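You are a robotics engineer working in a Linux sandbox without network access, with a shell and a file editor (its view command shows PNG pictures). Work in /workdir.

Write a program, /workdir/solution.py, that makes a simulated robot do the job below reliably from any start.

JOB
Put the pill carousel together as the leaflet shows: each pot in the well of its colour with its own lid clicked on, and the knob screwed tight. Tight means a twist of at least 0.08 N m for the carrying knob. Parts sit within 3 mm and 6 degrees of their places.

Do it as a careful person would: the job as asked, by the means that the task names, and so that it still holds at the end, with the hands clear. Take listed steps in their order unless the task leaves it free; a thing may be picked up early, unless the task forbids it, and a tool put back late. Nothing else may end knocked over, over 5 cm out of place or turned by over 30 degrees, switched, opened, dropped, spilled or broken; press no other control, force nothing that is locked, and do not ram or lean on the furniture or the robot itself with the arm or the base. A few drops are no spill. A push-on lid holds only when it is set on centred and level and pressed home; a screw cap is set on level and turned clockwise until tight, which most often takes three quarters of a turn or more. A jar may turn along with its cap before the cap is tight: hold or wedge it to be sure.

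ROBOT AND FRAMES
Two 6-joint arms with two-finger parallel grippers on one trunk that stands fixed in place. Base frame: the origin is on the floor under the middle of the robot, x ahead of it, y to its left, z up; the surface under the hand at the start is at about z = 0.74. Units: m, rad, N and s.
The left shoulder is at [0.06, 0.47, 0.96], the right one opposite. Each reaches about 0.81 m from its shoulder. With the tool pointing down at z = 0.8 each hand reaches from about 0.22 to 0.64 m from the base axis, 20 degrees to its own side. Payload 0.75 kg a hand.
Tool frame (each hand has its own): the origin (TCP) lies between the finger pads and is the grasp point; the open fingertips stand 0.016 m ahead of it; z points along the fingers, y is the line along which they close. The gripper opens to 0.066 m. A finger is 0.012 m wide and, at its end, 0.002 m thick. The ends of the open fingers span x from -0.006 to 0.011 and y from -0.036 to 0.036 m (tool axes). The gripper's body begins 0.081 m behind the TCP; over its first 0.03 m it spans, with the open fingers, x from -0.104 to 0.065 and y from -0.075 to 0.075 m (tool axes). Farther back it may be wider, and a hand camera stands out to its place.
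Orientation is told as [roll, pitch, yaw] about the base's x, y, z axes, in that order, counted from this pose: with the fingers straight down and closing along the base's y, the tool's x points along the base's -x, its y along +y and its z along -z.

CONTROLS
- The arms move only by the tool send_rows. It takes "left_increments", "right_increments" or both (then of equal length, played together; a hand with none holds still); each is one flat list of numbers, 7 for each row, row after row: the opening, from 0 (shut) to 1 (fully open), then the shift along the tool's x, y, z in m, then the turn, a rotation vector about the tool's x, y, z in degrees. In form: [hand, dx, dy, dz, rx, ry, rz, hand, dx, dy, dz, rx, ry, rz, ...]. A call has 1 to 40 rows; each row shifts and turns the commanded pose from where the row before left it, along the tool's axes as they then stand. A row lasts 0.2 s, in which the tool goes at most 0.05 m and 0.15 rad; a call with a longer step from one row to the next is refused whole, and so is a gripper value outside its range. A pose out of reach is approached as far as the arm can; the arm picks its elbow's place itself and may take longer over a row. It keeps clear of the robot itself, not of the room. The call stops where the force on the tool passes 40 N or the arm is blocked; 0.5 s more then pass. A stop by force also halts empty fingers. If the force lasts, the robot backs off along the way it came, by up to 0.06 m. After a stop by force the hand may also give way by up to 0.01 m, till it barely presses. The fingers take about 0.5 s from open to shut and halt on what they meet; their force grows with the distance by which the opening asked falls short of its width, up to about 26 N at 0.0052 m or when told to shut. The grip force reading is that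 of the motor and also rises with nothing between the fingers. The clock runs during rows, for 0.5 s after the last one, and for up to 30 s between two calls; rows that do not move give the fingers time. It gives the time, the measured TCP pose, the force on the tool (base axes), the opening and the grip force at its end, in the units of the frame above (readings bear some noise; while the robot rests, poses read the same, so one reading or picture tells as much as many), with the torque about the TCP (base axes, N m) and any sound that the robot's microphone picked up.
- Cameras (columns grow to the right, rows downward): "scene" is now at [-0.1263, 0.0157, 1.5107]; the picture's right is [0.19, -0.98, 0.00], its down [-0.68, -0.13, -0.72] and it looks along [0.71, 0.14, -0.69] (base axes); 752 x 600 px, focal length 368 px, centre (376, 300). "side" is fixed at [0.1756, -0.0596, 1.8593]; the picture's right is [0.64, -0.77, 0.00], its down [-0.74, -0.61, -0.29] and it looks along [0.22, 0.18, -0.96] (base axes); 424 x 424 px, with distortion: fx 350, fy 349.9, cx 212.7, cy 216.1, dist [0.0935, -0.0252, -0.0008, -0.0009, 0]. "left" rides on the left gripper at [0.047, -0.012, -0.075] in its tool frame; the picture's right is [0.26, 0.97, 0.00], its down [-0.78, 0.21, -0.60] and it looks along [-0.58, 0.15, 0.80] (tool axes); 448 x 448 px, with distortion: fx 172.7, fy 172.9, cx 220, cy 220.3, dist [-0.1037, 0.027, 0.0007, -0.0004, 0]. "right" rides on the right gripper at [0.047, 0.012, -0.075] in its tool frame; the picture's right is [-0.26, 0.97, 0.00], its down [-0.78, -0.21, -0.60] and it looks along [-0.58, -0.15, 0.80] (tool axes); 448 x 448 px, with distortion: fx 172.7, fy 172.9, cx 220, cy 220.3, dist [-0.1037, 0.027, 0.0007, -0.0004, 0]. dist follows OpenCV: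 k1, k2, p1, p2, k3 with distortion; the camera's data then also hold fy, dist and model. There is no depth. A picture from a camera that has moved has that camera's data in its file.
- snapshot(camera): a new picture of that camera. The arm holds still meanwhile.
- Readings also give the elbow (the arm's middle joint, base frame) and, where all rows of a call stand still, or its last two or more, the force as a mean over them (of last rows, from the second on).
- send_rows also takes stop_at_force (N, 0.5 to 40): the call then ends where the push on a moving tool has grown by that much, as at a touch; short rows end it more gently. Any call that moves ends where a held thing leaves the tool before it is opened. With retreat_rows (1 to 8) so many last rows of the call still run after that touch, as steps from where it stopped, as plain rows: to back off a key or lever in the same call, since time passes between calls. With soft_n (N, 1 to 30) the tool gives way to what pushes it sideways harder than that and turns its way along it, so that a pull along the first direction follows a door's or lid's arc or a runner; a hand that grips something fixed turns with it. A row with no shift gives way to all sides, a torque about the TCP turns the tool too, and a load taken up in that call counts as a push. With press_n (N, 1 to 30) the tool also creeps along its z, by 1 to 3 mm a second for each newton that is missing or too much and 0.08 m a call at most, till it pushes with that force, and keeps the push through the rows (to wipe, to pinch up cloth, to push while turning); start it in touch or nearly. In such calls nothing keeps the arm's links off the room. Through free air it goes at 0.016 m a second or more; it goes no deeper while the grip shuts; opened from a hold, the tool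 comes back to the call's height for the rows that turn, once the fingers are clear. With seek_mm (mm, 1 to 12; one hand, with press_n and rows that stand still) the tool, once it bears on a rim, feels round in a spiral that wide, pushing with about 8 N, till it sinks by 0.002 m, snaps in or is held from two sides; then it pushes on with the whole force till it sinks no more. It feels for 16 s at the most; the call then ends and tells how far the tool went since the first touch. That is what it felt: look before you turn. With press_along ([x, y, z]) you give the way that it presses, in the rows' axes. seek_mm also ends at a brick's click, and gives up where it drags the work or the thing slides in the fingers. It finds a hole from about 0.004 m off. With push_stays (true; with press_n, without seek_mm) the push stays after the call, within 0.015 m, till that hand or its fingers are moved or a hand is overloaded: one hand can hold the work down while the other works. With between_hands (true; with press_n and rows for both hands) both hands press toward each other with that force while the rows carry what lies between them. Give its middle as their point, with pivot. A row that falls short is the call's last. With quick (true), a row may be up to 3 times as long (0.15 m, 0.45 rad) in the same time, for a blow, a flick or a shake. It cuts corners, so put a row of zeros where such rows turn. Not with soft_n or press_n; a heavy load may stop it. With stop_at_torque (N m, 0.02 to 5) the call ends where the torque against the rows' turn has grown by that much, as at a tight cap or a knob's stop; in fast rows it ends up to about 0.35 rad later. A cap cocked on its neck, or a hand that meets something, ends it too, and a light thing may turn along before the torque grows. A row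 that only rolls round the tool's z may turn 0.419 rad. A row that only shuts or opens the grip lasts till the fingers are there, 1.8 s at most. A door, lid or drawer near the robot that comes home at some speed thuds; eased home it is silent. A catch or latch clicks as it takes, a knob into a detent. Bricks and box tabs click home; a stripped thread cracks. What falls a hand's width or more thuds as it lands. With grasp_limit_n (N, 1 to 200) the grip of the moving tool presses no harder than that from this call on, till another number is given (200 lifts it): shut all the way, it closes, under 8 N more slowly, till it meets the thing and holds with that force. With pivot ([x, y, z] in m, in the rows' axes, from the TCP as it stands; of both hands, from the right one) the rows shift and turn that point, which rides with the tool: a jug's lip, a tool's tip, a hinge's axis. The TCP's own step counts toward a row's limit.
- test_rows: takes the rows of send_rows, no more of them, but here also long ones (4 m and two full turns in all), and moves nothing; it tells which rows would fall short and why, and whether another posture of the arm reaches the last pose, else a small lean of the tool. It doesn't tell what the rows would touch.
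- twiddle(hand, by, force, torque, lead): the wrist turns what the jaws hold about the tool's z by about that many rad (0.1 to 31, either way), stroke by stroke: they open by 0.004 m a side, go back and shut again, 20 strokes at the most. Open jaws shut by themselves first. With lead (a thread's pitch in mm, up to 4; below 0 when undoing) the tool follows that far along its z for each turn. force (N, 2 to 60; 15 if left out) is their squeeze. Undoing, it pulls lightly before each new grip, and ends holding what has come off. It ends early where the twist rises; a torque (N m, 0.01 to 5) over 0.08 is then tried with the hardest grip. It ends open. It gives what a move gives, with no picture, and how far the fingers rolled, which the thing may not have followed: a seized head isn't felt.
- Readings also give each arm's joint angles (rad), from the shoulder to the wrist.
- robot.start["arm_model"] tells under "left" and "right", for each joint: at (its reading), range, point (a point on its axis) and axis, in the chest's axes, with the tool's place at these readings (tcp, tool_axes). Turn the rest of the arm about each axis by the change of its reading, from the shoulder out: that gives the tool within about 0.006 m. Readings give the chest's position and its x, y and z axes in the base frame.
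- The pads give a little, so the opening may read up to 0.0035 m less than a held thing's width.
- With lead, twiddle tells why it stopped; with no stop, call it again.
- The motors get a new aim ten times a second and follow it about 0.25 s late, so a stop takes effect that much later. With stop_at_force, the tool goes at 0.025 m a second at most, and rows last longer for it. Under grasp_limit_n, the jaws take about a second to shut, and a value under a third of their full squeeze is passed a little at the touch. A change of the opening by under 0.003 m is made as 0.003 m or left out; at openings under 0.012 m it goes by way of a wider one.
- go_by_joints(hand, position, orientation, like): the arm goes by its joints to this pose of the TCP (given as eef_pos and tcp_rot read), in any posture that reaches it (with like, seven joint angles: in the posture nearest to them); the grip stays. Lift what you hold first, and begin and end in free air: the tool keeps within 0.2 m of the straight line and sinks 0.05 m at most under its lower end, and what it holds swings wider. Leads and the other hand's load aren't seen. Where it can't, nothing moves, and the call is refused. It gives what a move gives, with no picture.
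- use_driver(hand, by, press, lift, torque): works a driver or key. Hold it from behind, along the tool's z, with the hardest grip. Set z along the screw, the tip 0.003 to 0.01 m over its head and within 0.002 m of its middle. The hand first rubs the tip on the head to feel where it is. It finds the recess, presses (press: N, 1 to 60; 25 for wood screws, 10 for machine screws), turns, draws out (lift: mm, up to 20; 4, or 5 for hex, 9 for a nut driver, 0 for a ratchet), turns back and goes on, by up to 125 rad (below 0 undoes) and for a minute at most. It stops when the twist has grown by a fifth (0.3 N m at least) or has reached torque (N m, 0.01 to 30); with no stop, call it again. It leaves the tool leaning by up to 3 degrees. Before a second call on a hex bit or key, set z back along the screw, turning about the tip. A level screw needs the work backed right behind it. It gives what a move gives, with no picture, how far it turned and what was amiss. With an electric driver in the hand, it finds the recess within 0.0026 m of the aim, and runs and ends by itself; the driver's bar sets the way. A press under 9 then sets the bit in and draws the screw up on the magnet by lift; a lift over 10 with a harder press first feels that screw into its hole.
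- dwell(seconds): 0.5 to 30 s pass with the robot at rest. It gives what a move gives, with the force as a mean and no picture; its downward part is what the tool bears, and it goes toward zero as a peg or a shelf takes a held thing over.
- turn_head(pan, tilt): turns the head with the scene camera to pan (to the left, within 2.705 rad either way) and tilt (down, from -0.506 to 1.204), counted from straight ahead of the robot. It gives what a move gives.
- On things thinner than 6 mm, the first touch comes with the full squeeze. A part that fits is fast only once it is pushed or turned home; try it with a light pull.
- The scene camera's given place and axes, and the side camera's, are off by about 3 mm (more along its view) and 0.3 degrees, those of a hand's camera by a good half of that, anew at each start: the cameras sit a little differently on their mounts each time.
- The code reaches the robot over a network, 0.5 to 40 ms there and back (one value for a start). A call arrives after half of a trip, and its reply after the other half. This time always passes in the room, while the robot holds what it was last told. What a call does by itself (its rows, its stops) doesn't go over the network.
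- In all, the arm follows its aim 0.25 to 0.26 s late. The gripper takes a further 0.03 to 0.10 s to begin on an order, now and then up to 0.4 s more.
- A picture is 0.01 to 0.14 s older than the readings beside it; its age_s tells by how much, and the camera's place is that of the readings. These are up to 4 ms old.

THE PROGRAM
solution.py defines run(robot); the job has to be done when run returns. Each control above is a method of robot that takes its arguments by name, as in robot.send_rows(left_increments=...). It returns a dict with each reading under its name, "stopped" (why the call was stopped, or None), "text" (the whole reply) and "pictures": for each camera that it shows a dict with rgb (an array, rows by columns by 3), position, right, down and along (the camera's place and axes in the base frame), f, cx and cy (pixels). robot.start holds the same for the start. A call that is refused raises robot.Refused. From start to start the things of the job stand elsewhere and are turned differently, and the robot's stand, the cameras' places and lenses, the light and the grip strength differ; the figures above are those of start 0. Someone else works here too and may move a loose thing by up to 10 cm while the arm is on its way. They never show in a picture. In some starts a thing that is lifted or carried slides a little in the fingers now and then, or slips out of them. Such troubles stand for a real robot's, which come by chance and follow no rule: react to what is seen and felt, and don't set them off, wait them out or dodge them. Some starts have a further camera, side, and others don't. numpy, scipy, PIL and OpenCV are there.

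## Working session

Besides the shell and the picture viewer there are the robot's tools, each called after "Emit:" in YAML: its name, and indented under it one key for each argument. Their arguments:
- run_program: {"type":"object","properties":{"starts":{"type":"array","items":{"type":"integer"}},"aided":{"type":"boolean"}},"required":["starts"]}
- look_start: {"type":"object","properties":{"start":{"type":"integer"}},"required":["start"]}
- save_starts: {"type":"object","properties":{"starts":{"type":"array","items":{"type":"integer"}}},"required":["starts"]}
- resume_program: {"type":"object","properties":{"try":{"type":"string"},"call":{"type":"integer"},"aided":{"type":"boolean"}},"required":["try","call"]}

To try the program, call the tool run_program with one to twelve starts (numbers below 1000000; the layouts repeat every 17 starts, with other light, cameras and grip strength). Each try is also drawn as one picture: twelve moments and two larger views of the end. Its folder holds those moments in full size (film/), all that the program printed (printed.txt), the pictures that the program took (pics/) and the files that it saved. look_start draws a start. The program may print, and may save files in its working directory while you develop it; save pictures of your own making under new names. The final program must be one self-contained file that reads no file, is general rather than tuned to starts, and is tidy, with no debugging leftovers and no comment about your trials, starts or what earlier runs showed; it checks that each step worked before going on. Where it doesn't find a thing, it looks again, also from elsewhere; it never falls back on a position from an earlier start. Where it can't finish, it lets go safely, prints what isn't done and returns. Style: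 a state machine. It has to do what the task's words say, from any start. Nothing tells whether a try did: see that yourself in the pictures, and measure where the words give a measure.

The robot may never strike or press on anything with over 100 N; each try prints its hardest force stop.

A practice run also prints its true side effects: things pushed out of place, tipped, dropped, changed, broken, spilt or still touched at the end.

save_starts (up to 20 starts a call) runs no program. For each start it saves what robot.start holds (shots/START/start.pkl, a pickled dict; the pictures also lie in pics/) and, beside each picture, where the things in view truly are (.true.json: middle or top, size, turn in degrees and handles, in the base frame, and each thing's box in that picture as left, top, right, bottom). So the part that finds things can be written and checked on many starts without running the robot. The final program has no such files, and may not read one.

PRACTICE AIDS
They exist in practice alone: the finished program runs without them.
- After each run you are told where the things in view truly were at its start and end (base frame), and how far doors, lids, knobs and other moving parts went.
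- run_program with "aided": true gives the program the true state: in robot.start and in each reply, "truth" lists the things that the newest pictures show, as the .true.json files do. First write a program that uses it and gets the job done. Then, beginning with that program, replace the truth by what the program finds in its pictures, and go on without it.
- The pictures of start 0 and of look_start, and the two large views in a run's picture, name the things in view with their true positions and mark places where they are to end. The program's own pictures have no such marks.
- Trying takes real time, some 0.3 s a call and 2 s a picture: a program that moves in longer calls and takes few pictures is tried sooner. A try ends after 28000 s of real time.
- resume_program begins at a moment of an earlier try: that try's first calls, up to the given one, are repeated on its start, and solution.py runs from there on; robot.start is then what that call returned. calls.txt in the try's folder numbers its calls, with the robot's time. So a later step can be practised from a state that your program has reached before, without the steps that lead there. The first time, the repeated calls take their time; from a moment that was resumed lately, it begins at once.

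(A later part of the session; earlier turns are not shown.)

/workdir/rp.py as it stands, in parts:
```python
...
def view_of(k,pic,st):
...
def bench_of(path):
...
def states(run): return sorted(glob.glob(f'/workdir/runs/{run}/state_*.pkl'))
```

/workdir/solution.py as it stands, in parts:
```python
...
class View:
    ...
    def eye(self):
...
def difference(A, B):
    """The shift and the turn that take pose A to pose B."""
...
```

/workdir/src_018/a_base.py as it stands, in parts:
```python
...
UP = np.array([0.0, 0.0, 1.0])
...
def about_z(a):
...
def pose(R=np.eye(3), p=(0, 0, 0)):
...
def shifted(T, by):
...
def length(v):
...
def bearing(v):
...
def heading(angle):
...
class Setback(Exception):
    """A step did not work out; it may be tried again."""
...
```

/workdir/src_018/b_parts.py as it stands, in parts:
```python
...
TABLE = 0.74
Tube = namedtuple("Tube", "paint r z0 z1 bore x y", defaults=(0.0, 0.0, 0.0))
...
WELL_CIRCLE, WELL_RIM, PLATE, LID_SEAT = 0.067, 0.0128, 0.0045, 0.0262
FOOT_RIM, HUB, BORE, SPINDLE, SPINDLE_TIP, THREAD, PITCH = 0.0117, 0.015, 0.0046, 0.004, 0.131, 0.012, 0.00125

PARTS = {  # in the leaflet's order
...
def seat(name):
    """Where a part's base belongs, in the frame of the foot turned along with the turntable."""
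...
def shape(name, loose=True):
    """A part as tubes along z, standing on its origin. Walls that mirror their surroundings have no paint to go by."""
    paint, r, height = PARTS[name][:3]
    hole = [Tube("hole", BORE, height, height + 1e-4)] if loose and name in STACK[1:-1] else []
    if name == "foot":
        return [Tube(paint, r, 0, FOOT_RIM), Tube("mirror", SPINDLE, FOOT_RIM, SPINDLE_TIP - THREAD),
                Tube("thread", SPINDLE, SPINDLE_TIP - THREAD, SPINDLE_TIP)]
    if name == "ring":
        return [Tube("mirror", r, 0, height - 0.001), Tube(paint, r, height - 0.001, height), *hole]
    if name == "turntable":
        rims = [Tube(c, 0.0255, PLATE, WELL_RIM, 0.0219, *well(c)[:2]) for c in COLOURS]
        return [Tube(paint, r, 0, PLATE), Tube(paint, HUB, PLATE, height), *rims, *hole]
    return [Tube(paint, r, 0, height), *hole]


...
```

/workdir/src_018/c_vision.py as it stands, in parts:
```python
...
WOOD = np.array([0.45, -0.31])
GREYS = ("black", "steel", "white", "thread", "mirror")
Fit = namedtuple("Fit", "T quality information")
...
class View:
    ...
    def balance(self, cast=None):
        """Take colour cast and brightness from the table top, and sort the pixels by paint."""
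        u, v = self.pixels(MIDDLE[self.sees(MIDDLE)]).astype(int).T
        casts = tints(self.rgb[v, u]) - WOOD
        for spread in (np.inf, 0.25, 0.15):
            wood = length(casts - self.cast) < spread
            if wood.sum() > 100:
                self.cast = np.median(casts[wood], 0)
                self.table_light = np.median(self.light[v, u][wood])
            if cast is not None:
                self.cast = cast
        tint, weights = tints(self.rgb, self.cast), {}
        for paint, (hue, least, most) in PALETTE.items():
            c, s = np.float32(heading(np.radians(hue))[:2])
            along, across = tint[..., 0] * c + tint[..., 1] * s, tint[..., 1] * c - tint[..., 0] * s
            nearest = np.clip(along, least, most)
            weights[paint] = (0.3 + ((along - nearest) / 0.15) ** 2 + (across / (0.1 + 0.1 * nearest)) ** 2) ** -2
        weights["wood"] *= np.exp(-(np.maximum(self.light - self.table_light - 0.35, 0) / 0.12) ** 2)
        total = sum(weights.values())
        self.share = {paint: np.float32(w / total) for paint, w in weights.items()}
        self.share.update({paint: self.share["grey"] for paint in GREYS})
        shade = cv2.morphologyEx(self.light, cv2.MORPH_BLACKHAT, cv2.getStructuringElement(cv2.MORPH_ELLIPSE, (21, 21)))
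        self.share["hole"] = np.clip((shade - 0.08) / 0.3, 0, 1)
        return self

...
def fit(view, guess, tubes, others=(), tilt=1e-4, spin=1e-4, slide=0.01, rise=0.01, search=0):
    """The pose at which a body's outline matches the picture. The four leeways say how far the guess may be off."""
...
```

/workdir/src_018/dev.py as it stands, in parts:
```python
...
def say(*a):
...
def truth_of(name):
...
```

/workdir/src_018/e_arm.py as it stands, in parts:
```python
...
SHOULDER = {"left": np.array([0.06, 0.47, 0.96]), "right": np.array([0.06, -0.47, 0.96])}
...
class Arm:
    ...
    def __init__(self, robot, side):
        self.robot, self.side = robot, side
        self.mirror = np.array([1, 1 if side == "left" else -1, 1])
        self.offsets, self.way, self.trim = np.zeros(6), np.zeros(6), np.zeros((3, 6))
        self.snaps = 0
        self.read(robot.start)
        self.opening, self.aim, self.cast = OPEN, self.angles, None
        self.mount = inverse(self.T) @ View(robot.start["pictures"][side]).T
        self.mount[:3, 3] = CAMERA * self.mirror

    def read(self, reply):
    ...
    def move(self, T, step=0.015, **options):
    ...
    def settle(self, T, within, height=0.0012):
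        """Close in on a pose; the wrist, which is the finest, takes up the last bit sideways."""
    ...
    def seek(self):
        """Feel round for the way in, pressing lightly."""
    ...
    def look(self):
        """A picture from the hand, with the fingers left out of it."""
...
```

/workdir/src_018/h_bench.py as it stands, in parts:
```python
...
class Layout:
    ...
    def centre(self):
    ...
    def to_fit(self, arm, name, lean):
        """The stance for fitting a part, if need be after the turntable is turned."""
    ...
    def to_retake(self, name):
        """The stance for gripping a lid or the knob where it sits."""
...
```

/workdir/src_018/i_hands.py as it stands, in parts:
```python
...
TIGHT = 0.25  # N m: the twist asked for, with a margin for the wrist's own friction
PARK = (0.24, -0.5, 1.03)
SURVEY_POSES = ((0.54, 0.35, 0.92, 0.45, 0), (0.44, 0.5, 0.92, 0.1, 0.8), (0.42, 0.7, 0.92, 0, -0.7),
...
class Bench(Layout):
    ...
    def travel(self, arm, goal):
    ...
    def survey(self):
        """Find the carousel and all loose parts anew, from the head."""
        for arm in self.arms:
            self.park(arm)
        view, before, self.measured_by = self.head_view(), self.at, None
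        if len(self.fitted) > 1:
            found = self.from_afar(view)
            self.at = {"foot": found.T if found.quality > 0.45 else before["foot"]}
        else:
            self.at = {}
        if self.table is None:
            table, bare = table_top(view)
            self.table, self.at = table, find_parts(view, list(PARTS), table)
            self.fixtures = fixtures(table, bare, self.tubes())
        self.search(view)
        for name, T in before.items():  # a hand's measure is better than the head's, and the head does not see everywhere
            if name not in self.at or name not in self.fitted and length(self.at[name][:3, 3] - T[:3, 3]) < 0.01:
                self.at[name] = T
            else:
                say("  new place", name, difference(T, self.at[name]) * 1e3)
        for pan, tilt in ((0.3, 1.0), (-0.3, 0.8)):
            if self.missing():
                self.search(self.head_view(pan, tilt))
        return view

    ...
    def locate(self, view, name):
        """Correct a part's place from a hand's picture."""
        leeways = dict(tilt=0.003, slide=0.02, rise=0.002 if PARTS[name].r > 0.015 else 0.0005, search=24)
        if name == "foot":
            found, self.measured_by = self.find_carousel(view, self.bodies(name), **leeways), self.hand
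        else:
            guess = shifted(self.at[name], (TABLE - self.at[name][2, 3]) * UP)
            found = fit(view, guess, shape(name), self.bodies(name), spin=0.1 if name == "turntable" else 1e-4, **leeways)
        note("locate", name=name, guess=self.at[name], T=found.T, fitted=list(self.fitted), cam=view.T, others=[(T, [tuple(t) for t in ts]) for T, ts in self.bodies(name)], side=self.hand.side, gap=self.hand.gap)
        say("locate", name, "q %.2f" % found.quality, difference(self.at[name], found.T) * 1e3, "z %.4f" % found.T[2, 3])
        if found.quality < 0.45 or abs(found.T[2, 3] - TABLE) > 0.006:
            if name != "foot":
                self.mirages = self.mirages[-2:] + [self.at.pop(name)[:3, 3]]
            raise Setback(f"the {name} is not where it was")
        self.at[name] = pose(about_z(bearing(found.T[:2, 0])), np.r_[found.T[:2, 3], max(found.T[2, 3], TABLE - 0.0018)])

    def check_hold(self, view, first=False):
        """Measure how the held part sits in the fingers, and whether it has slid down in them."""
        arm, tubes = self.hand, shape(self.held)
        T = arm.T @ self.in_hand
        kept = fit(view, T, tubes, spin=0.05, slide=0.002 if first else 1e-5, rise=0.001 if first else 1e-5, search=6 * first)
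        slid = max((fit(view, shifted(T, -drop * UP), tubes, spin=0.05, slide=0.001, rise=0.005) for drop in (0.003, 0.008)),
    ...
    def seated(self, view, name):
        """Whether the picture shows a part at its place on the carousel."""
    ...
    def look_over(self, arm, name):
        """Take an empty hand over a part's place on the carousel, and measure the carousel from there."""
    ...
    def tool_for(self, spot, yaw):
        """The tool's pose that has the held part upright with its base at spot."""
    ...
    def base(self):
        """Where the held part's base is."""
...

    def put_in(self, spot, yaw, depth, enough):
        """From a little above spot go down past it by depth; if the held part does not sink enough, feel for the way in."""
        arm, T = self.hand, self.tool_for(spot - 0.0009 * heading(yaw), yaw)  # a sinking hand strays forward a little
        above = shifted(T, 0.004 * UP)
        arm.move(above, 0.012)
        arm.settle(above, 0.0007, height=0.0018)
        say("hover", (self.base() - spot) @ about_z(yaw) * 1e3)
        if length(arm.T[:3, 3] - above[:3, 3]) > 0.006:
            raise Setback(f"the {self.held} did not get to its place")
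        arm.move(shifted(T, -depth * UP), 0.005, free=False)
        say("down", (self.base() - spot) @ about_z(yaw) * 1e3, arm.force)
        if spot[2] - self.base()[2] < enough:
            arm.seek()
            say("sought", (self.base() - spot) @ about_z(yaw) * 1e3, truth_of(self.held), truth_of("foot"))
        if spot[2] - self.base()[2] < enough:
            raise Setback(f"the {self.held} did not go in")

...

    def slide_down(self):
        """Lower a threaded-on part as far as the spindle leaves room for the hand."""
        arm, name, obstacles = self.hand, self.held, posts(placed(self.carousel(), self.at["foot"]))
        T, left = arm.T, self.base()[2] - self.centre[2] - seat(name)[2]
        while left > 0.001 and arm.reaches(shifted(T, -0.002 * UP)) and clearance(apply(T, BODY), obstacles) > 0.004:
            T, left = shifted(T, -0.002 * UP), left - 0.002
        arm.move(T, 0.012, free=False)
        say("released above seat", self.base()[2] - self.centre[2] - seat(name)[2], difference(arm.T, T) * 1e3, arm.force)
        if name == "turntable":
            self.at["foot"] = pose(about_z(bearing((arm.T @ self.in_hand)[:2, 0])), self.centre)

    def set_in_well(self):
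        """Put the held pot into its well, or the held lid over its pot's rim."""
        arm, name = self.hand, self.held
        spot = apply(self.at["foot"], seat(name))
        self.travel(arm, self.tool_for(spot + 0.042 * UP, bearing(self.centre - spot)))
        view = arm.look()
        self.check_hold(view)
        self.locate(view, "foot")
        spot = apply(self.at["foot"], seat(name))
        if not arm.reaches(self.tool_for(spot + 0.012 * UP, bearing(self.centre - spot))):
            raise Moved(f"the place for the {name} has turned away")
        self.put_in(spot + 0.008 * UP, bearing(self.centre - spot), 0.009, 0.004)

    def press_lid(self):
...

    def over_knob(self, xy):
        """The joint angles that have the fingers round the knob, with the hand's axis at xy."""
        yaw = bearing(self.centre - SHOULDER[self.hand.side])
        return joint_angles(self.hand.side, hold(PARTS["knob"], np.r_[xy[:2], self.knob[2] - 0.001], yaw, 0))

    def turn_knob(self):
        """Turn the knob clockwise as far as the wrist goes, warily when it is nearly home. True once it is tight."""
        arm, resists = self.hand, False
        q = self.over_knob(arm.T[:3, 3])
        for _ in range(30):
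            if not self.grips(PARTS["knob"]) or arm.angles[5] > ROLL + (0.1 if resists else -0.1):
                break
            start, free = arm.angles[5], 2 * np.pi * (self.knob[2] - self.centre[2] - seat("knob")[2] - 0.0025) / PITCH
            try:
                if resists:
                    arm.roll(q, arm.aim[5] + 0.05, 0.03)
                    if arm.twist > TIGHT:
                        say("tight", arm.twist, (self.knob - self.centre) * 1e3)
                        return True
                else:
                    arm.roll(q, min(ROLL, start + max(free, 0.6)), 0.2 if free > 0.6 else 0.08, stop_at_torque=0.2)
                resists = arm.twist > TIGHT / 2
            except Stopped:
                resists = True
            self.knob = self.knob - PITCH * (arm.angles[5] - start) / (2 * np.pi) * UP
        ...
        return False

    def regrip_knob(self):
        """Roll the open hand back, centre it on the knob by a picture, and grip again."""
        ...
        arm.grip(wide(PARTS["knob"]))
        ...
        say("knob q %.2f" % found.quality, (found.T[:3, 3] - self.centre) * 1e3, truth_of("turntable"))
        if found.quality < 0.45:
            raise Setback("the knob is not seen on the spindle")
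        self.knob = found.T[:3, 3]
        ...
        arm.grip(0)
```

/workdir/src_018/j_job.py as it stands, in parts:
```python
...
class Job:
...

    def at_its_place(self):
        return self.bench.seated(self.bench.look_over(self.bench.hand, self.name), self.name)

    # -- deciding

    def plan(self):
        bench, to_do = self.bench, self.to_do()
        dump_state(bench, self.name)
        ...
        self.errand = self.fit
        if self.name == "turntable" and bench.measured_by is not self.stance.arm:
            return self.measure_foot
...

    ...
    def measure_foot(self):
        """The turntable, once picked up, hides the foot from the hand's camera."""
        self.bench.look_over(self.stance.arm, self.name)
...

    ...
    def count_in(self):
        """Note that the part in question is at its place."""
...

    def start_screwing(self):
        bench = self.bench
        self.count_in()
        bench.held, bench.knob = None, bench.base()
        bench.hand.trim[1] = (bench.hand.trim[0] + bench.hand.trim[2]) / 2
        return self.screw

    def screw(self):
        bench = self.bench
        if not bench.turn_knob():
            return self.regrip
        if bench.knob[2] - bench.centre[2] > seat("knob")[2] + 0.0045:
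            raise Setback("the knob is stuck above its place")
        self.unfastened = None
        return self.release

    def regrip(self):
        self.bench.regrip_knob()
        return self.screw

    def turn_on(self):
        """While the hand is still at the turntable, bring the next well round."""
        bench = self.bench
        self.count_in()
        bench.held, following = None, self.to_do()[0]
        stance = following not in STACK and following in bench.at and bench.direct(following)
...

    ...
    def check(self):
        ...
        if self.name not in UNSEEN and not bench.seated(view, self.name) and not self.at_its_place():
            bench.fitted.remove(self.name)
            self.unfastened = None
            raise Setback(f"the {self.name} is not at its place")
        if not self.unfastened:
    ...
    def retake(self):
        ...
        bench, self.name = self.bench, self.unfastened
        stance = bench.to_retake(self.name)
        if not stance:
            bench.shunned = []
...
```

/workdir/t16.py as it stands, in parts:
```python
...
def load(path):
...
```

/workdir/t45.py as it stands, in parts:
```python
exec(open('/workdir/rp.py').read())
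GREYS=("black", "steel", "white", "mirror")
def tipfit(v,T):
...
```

```bash
cd /workdir && cat > /tmp/ed.py <<'E'
def rep(p,old,new,cnt=1):
    s=open('/workdir/src/'+p).read()
    assert s.count(old)==cnt,(p,old,s.count(old))
    open('/workdir/src/'+p,'w').write(s.replace(old,new))
E
cp /tmp/ed.py ed.py; python3 - <<'E'
from ed import rep
rep('b_parts.py','''FOOT_RIM, HUB, BORE, SPINDLE, SPINDLE_TIP, THREAD, PITCH = 0.0117, 0.015, 0.0046, 0.004, 0.131, 0.012, 0.00125
''','''FOOT_RIM, HUB, BORE, SPINDLE, SPINDLE_TIP, PITCH = 0.0117, 0.015, 0.0046, 0.004, 0.131, 0.00125
THREAD = Tube("gleam", SPINDLE, 0.12, 0.132)  # the spindle's bright end
''')
rep('b_parts.py','''Tube("mirror", SPINDLE, FOOT_RIM, SPINDLE_TIP - THREAD),
                Tube("thread", SPINDLE, SPINDLE_TIP - THREAD, SPINDLE_TIP)]''','''Tube("mirror", SPINDLE, FOOT_RIM, THREAD.z0),
                Tube(paint, SPINDLE, THREAD.z0, SPINDLE_TIP)]''')
rep('c_vision.py','''"white", "thread", "mirror")''','''"white", "mirror")''')
rep('c_vision.py','''        shade = cv2.morphologyEx(self.light, cv2.MORPH_BLACKHAT, cv2.getStructuringElement(cv2.MORPH_ELLIPSE, (21, 21)))
        self.share["hole"] = np.clip((shade - 0.08) / 0.3, 0, 1)
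''','''        disc = cv2.getStructuringElement(cv2.MORPH_ELLIPSE, (21, 21))
        for paint, standing_out, full in (("hole", cv2.MORPH_BLACKHAT, 0.3), ("gleam", cv2.MORPH_TOPHAT, 0.2)):
            self.share[paint] = np.clip((cv2.morphologyEx(self.light, standing_out, disc) - 0.08) / full, 0, 1)
''')
rep('e_arm.py','''        self.snaps = 0
''','''        self.askew = np.zeros(3)  # how far the spindle's tip seems to this arm to lie beside the foot's middle
        self.snaps = 0
''')
rep('i_hands.py','''PARK = (0.24''','''PROBES = 1e-3 * np.array([(0, 0), (-1.5, 0), (-0.5, 2.2), (-0.5, -2.2), (1.5, 0), (-3.5, 0), (-1, 4), (-1, -4)])
PARK = (0.24''')
rep('i_hands.py','''np.r_[found.T[:2, 3], max(found.T[2, 3], TABLE - 0.0018)])
''','''np.r_[found.T[:2, 3], max(found.T[2, 3], TABLE - 0.0018)])
        if name == "foot" and not self.held and "turntable" not in self.fitted:
            tip = fit(view, pose(p=found.T[:3, 3]), [THREAD], slide=0.004, rise=1e-4, search=6)
            say("tip q %.2f" % tip.quality, (tip.T[:3, 3] - found.T[:3, 3]) @ about_z(bearing(self.centre - SHOULDER[self.hand.side])) * 1e3)
            if tip.quality > 0.55 and length(tip.T[:3, 3] - found.T[:3, 3]) < 0.005:
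                self.hand.askew = tip.T[:3, 3] - found.T[:3, 3]
''')
s=open('src/i_hands.py').read()
a=s.index('    def put_in(');b=s.index('    def slide_down')
s=s[:a]+'''    def sink(self, spot, yaw, depth):
        """From a little above spot go down past it by depth. How far below it the held part gets."""
        arm, T = self.hand, self.tool_for(spot - 0.0009 * heading(yaw), yaw)  # a sinking hand strays forward a little
        above = shifted(T, 0.004 * UP)
        arm.move(above, 0.012)
        arm.settle(above, 0.0007, height=0.0018)
        say("hover", (self.base() - spot) @ about_z(yaw) * 1e3)
        if length(arm.T[:3, 3] - above[:3, 3]) > 0.006:
            raise Setback(f"the {self.held} did not get to its place")
        arm.move(shifted(T, -depth * UP), 0.005, free=False)
        say("down", (self.base() - spot) @ about_z(yaw) * 1e3, arm.force)
        return spot[2] - self.base()[2]

    def thread_on(self):
        """Put the held part's hole over the spindle's tip; while it does not sink, try again a little aside."""
        arm = self.hand
        stance = self.to_fit(arm, self.held, self.lean)
        yaw = stance.yaw if stance else bearing(self.centre - SHOULDER[arm.side])
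        self.travel(arm, self.tool_for(self.centre + (SPINDLE_TIP + 0.015) * UP, yaw))
        view = arm.look()
        self.check_hold(view)
        if self.held != "turntable":
            self.locate(view, "foot")
        lever = 0.7 if "turntable" in self.fitted else 1  # the lids, which the picture then goes by, are nearer the tip
        tip = self.centre + SPINDLE_TIP * UP + lever * arm.askew
        depth, enough = (0.008, 0.0015) if self.held == "knob" else (0.0095, 0.003)
        for aside in PROBES @ about_z(yaw).T[:2]:
            if self.sink(tip + aside, yaw, depth) > enough:
                arm.askew = arm.askew + aside.any() * (self.base() - tip) * (1, 1, 0)
                return
        raise Setback(f"the {self.held} did not go on the spindle")

'''+s[b:]
open('src/i_hands.py','w').write(s)
rep('i_hands.py','''        self.put_in(spot + 0.008 * UP, bearing(self.centre - spot), 0.009, 0.004)
''','''        if self.sink(spot + 0.008 * UP, bearing(self.centre - spot), 0.009) < 0.004:
            arm.seek()
            say("sought", (self.base() - spot) * 1e3, truth_of(self.held), truth_of("foot"))
        if self.base()[2] > spot[2] + 0.004:
            raise Setback(f"the {name} did not go in")
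''')
rep('i_hands.py','''    def over_knob(self, xy):''','''    def over_knob(self, xy, down=0.001):''')
rep('i_hands.py','''self.knob[2] - 0.001], yaw, 0))''','''self.knob[2] - down], yaw, 0))''')
rep('i_hands.py','''    def turn_knob(self):''','''    def turn_knob(self, down=0.001):''')
rep('i_hands.py','''        q = self.over_knob(arm.T[:3, 3])
        for _''','''        q = self.over_knob(arm.T[:3, 3], down)
        for _''')
rep('i_hands.py','''        if found.quality < 0.45:
            raise Setback("the knob is not seen on the spindle")''','''        off = found.T[:3, 3] - self.centre - seat("knob")
        if found.quality < 0.45 or length(off[:2]) > 0.011 or off[2] < -0.004:
            raise Setback("the knob is not seen on the spindle")''')
rep('j_job.py','''        if self.name == "turntable" and bench.measured_by''','''        if self.name in ("ring", "turntable") and bench.measured_by''')
rep('j_job.py','''        """The turntable, once picked up, hides the foot from the hand's camera."""''','''        """The ring and the turntable, once picked up, hide the spindle from the hand's camera."""''')
s=open('src/j_job.py').read()
a=s.index('    def start_screwing(');b=s.index('    def turn_on')
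s=s[:a]+'''    def start_screwing(self):
        """The first stroke bears down on the knob, so that its thread takes."""
        bench = self.bench
        bench.hand.trim[1] = (bench.hand.trim[0] + bench.hand.trim[2]) / 2
        bench.knob = bench.base()
        tight = bench.turn_knob(down=0.007)
        say("first stroke", (bench.base() - bench.knob) * 1e3)
        if bench.base()[2] > bench.knob[2] + 0.0025 and not self.retaken:
            raise Setback("the knob has come off the spindle")
        self.count_in()
        bench.held = None
        return self.tightened if tight else self.screw

    def screw(self):
        self.bench.regrip_knob()
        return self.tightened if self.bench.turn_knob() else self.screw

    def tightened(self):
        bench = self.bench
        if bench.knob[2] - bench.centre[2] > seat("knob")[2] + 0.0045:
            raise Setback("the knob is stuck above its place")
        self.unfastened = None
        return self.release

'''+s[b:]
open('src/j_job.py','w').write(s)
rep('j_job.py','''    def at_its_place(self):
        return self.bench.seated(self.bench.look_over(self.bench.hand, self.name), self.name)
''','''    def at_its_place(self):
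        return self.bench.seated(self.bench.look_over(self.bench.hand, self.name), self.name)

    def strike_off(self):
        self.bench.fitted.remove(self.name)
        self.unfastened = None
''')
rep('j_job.py','''            bench.fitted.remove(self.name)
            self.unfastened = None
            raise Setback(f"the {self.name} is not at its place")''','''            self.strike_off()
            raise Setback(f"the {self.name} is not at its place")''')
rep('j_job.py','''        stance = bench.to_retake(self.name)
''','''        if not self.at_its_place():
            self.strike_off()
            raise Setback(f"the {self.name} is not at its place")
        stance = bench.to_retake(self.name)
''')
rep('j_job.py','''        bench.fitted.remove(self.name)
        self.unfastened, self.errand, self.tries, self.retaken = None, self.fit, 0, True''','''        self.strike_off()
        self.errand, self.tries, self.retaken = self.fit, 0, True''')
E
grep -n -B12 -A14 "something keeps" runs/018_start33/dev.txt | cut -c1-220; grep -n -B8 -A22 "Setback" runs/018_start29/dev.txt | cut -c1-220
```

```text
85-[224.8] down [-0.5   0.79 -7.7 ] [1.8 2.4 4.4]
86-[224.8] === turn_on yellow pot
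87-[227.9] === release yellow pot
88-[231.6] === check yellow pot
89-[231.6] locate foot q 0.87 [  1.07  -1.58  -0.07  -1.22  -0.56 -11.9 ] z 0.7399
90-[231.6] seated yellow pot q 0.97 [-1.12 -0.37  1.07 -8.88 -8.47  0.  ] T[0.336, 0.007, 0.786]/0/-179.0 T[0.4, 0.031, 0.778]/0/34.0
91-[231.6] === plan yellow pot
92-[231.6] STATE 125 yellow pot
93-[231.6] === pick orange pot
94-[231.6] stance right lean 0.5 cost 1.3
95-[241.2] locate orange pot q 1.00 [-0.    0.3  -0.52  0.1  -0.92 -0.  ] z 0.7395
96-[246.9] grasp miss [  3.12   1.32   5.36   2.58 -11.68   6.06]
97:[246.9] !! Setback something keeps the hand from the orange pot
98-[246.9] === recover orange pot
99-[249.8] === start orange pot
100-[251.3] === survey orange pot
101-[257.0] carousel from the head 0.83 [-2.09 -0.93  0.   -0.   -0.    0.39]
102-[257.0]   new place foot [-2.09 -0.93  0.   -0.   -0.    0.39]
103-[257.0] === plan orange pot
104-[257.0] STATE 139 orange pot
105-[257.0] === pick orange pot
106-[257.0] stance right lean 0.5 cost 1.7
107-[263.8] locate orange pot q 0.98 [-0.27  0.42 -0.33 -0.23 -0.79 -0.  ] z 0.7392
108-[267.7] grasp miss [ 0.33 -1.01  0.93  1.07 -2.17 -4.67]
109-[270.3] in hand orange pot q 0.99 [1.88 0.77 1.84] slid q 0.99 [ 1.75  0.71  2.01 -0.    0.    4.86] T[0.716, -0.276, 0.779]/0/30.0
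110-[270.3] === fit orange pot
111-[270.3] carousel from the head 0.82 [ 0.06  0.05  0.   -0.   -0.    1.18]
48-[171.8] locate foot q 1.00 [ 0.33 -0.33 -0.09 -0.69  1.07  0.  ] z 0.7384
49-[171.8] === plan ring
50-[171.8] STATE 89 ring
51-[171.8] === pick turntable
52-[171.8] stance left lean 0.2 cost 0.1
53-[176.0] locate turntable q 0.84 [ 1.8   0.63 -0.16 -2.12  2.84 -8.71] z 0.7398
54-[180.0] grasp miss [-0.05  0.13  1.13 -2.28 -0.88  0.6 ]
55-[183.2]    >> send_rows stopped in row 4 (left hand): the held thing left the tool; the commanded pose is now the measured one ['stopped in row 4 (left hand): the held thing left the tool; the commanded pose is now th
56:[183.9] !! Setback the left arm: stopped in row 4 (left hand): the held thing left the tool; the commanded pose is now the measured one
57-[183.9] === recover turntable
58-[186.7] === start turntable
59-[188.2] === survey turntable
60-[193.6] carousel from the head 0.73 [-2.15  0.64 -0.   -0.   -0.    0.  ]
61-[193.6]   new place foot [-2.15  0.64 -0.   -0.   -0.    0.  ]
62-[193.6] === plan turntable
63-[193.6] STATE 103 turntable
64-[193.6] === measure_foot turntable
65-[201.5] locate foot q 1.00 [ 1.8  -0.33 -0.07 -2.45  3.96 -0.  ] z 0.7383
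66-[201.5] === plan turntable
67-[201.5] STATE 105 turntable
68-[201.5] === pick turntable
69-[201.5] stance left lean 0.2 cost 0.1
70-[205.6] locate turntable q 0.86 [ 2.86  1.03 -0.21 -1.96  3.09 -0.6 ] z 0.7398
71-[207.7] grasp miss [-0.26 -0.01  0.43  1.16  4.03 -1.86]
72-[210.4] in hand turntable q 0.62 [0.46 0.   0.43] slid q 0.63 [ 0.62 -0.08  0.18 -0.    0.01 -1.09] T[0.493, 0.175, 0.771]/0/-3.0
73-[210.4] === fit turntable
74-[210.4] carousel from the head 0.71 [-1.24  0.24 -0.   -0.    0.   -0.  ]
75-[215.3] in hand turntable q 0.59 [ 0. -0. -0.] slid q 0.65 [ 0.2  -0.14 -0.4  -0.    0.    1.13] T[0.361, 0.01, 0.896]/0/-24.0
76-[220.4] hover [-0.61  0.78  2.79]
77-[222.0] down [-0.57  1.89 -9.09] [ 1.3 -2.6  2.3]
78-[222.0] === lower turntable
```

```bash
cd /workdir && python3 - <<'E'
from ed import rep
rep('i_hands.py','''                self.at[name] = T
            else:
                say("  new place", name, difference(T, self.at[name]) * 1e3)
''','''                self.at[name] = T
            say("  new place", name, difference(T, self.at[name]) * 1e3) if self.at[name] is not T else None
''')
E
cat > build.sh <<'E'
#!/bin/bash
# build.sh            -> final solution.py (dev lines stripped) ; build.sh exp/x.py -> dev build
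cd /workdir
python3 - "$@" <<'PY'
import sys,glob,re
parts=[open(f).read().strip('\n') for f in sorted(glob.glob('src/[a-z]_*.py'))]
if len(sys.argv)>1: parts+=[open('src/dev.py').read()]+[open(f).read() for f in sys.argv[1:]]
else: parts=['\n'.join(l for l in p.split('\n') if not re.match(r'\s*(say|note|dump_state)\(',l)) for p in parts]
open('solution.py','w').write('\n\n\n'.join(parts)+'\n')
PY
python3 -m py_compile solution.py && wc -l solution.py
E
./build.sh && grep -n "truth\|say(\|note(" solution.py; python3 -m pyflakes solution.py 2>&1 | head; ./build.sh exp/full.py; head -12 solution.py; cat > t47.py <<'E'
exec(open('/workdir/rp.py').read())
def say(*a): print(*a)
def note(*a,**k): pass
for run in ('018_start40','018_start38'):
    st,E=pickle.load(open(f'cache/foot_{run}.pkl','rb'))
    for k,pic in E[:5]:
        b=bench_of(states(run)[0]);b.fitted=k['fitted'];b.hand=b.arms[k['side']=='right'];b.at['foot']=k['guess'];b.held=None if k['gap']>.06 or k['gap']<.05 else 'ring';b.in_hand=np.eye(4)
        v=view_of(k,pic,st);b.locate(v,'foot')
print(PROBES@about_z(-.8).T[:2]*1e3)
E
python3 t47.py
```

```text
1735 solution.py
python3.13: No module named pyflakes
1828 solution.py
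import itertools
from collections import namedtuple

import cv2
import numpy as np
from scipy.optimize import least_squares
from scipy.spatial.transform import Rotation

# ---------------------------------------------------------------- geometry

UP = np.array([0.0, 0.0, 1.0])
FINGERS_DOWN = np.diag([-1.0, 1.0, -1.0])
locate foot q 1.00 [ 4.6  0.8 -3.3 -0.9  1.8  0. ] z 0.7367
tip q 0.85 [ 1.3  1.9 -0. ]
locate foot q 0.99 [-1.6 -1.6 -2.8 -0.2  3.2 -0. ] z 0.7372
tip q 0.85 [ 0.7  2.2 -0. ]
locate foot q 0.74 [-0.2  0.1 -0.9 -1.   1.1 -0. ] z 0.7373
locate foot q 0.74 [ 0.1  0.  -0.8 -1.1  1.2  0. ] z 0.7374
locate foot q 0.70 [ 0.5 -0.1 -1.  -0.6  1.5  0. ] z 0.7372
locate foot q 1.00 [ 2.4  0.  -0.9 -0.9  2.   0. ] z 0.7391
tip q 0.97 [ 0.7 -0.2 -0. ]
locate foot q 1.00 [ 1.2  1.3 -0.4  1.3  3.9 -0. ] z 0.7396
tip q 0.79 [ 0.1 -0.4 -0. ]
locate foot q 0.76 [-0.2  0.6 -0.3 -0.2 -0.4 -0. ] z 0.7393
locate foot q 0.93 [ 0.4 -0.3  0.2 -0.4  2.   0. ] z 0.7396
tip q 0.69 [ 0.8 -0.2 -0. ]
locate foot q 1.00 [-0.8 -0.8 -0.9 -0.6  1.6  0. ] z 0.7387
tip q 0.76 [ 1.   1.6 -0. ]
[[ 0.   0.   0. ]
 [-1.   1.1  0. ]
 [ 1.2  1.9  0. ]
 [-1.9 -1.2  0. ]
 [ 1.  -1.1  0. ]
 [-2.4  2.5  0. ]
 [ 2.2  3.5  0. ]
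 [-3.6 -2.1  0. ]]
```

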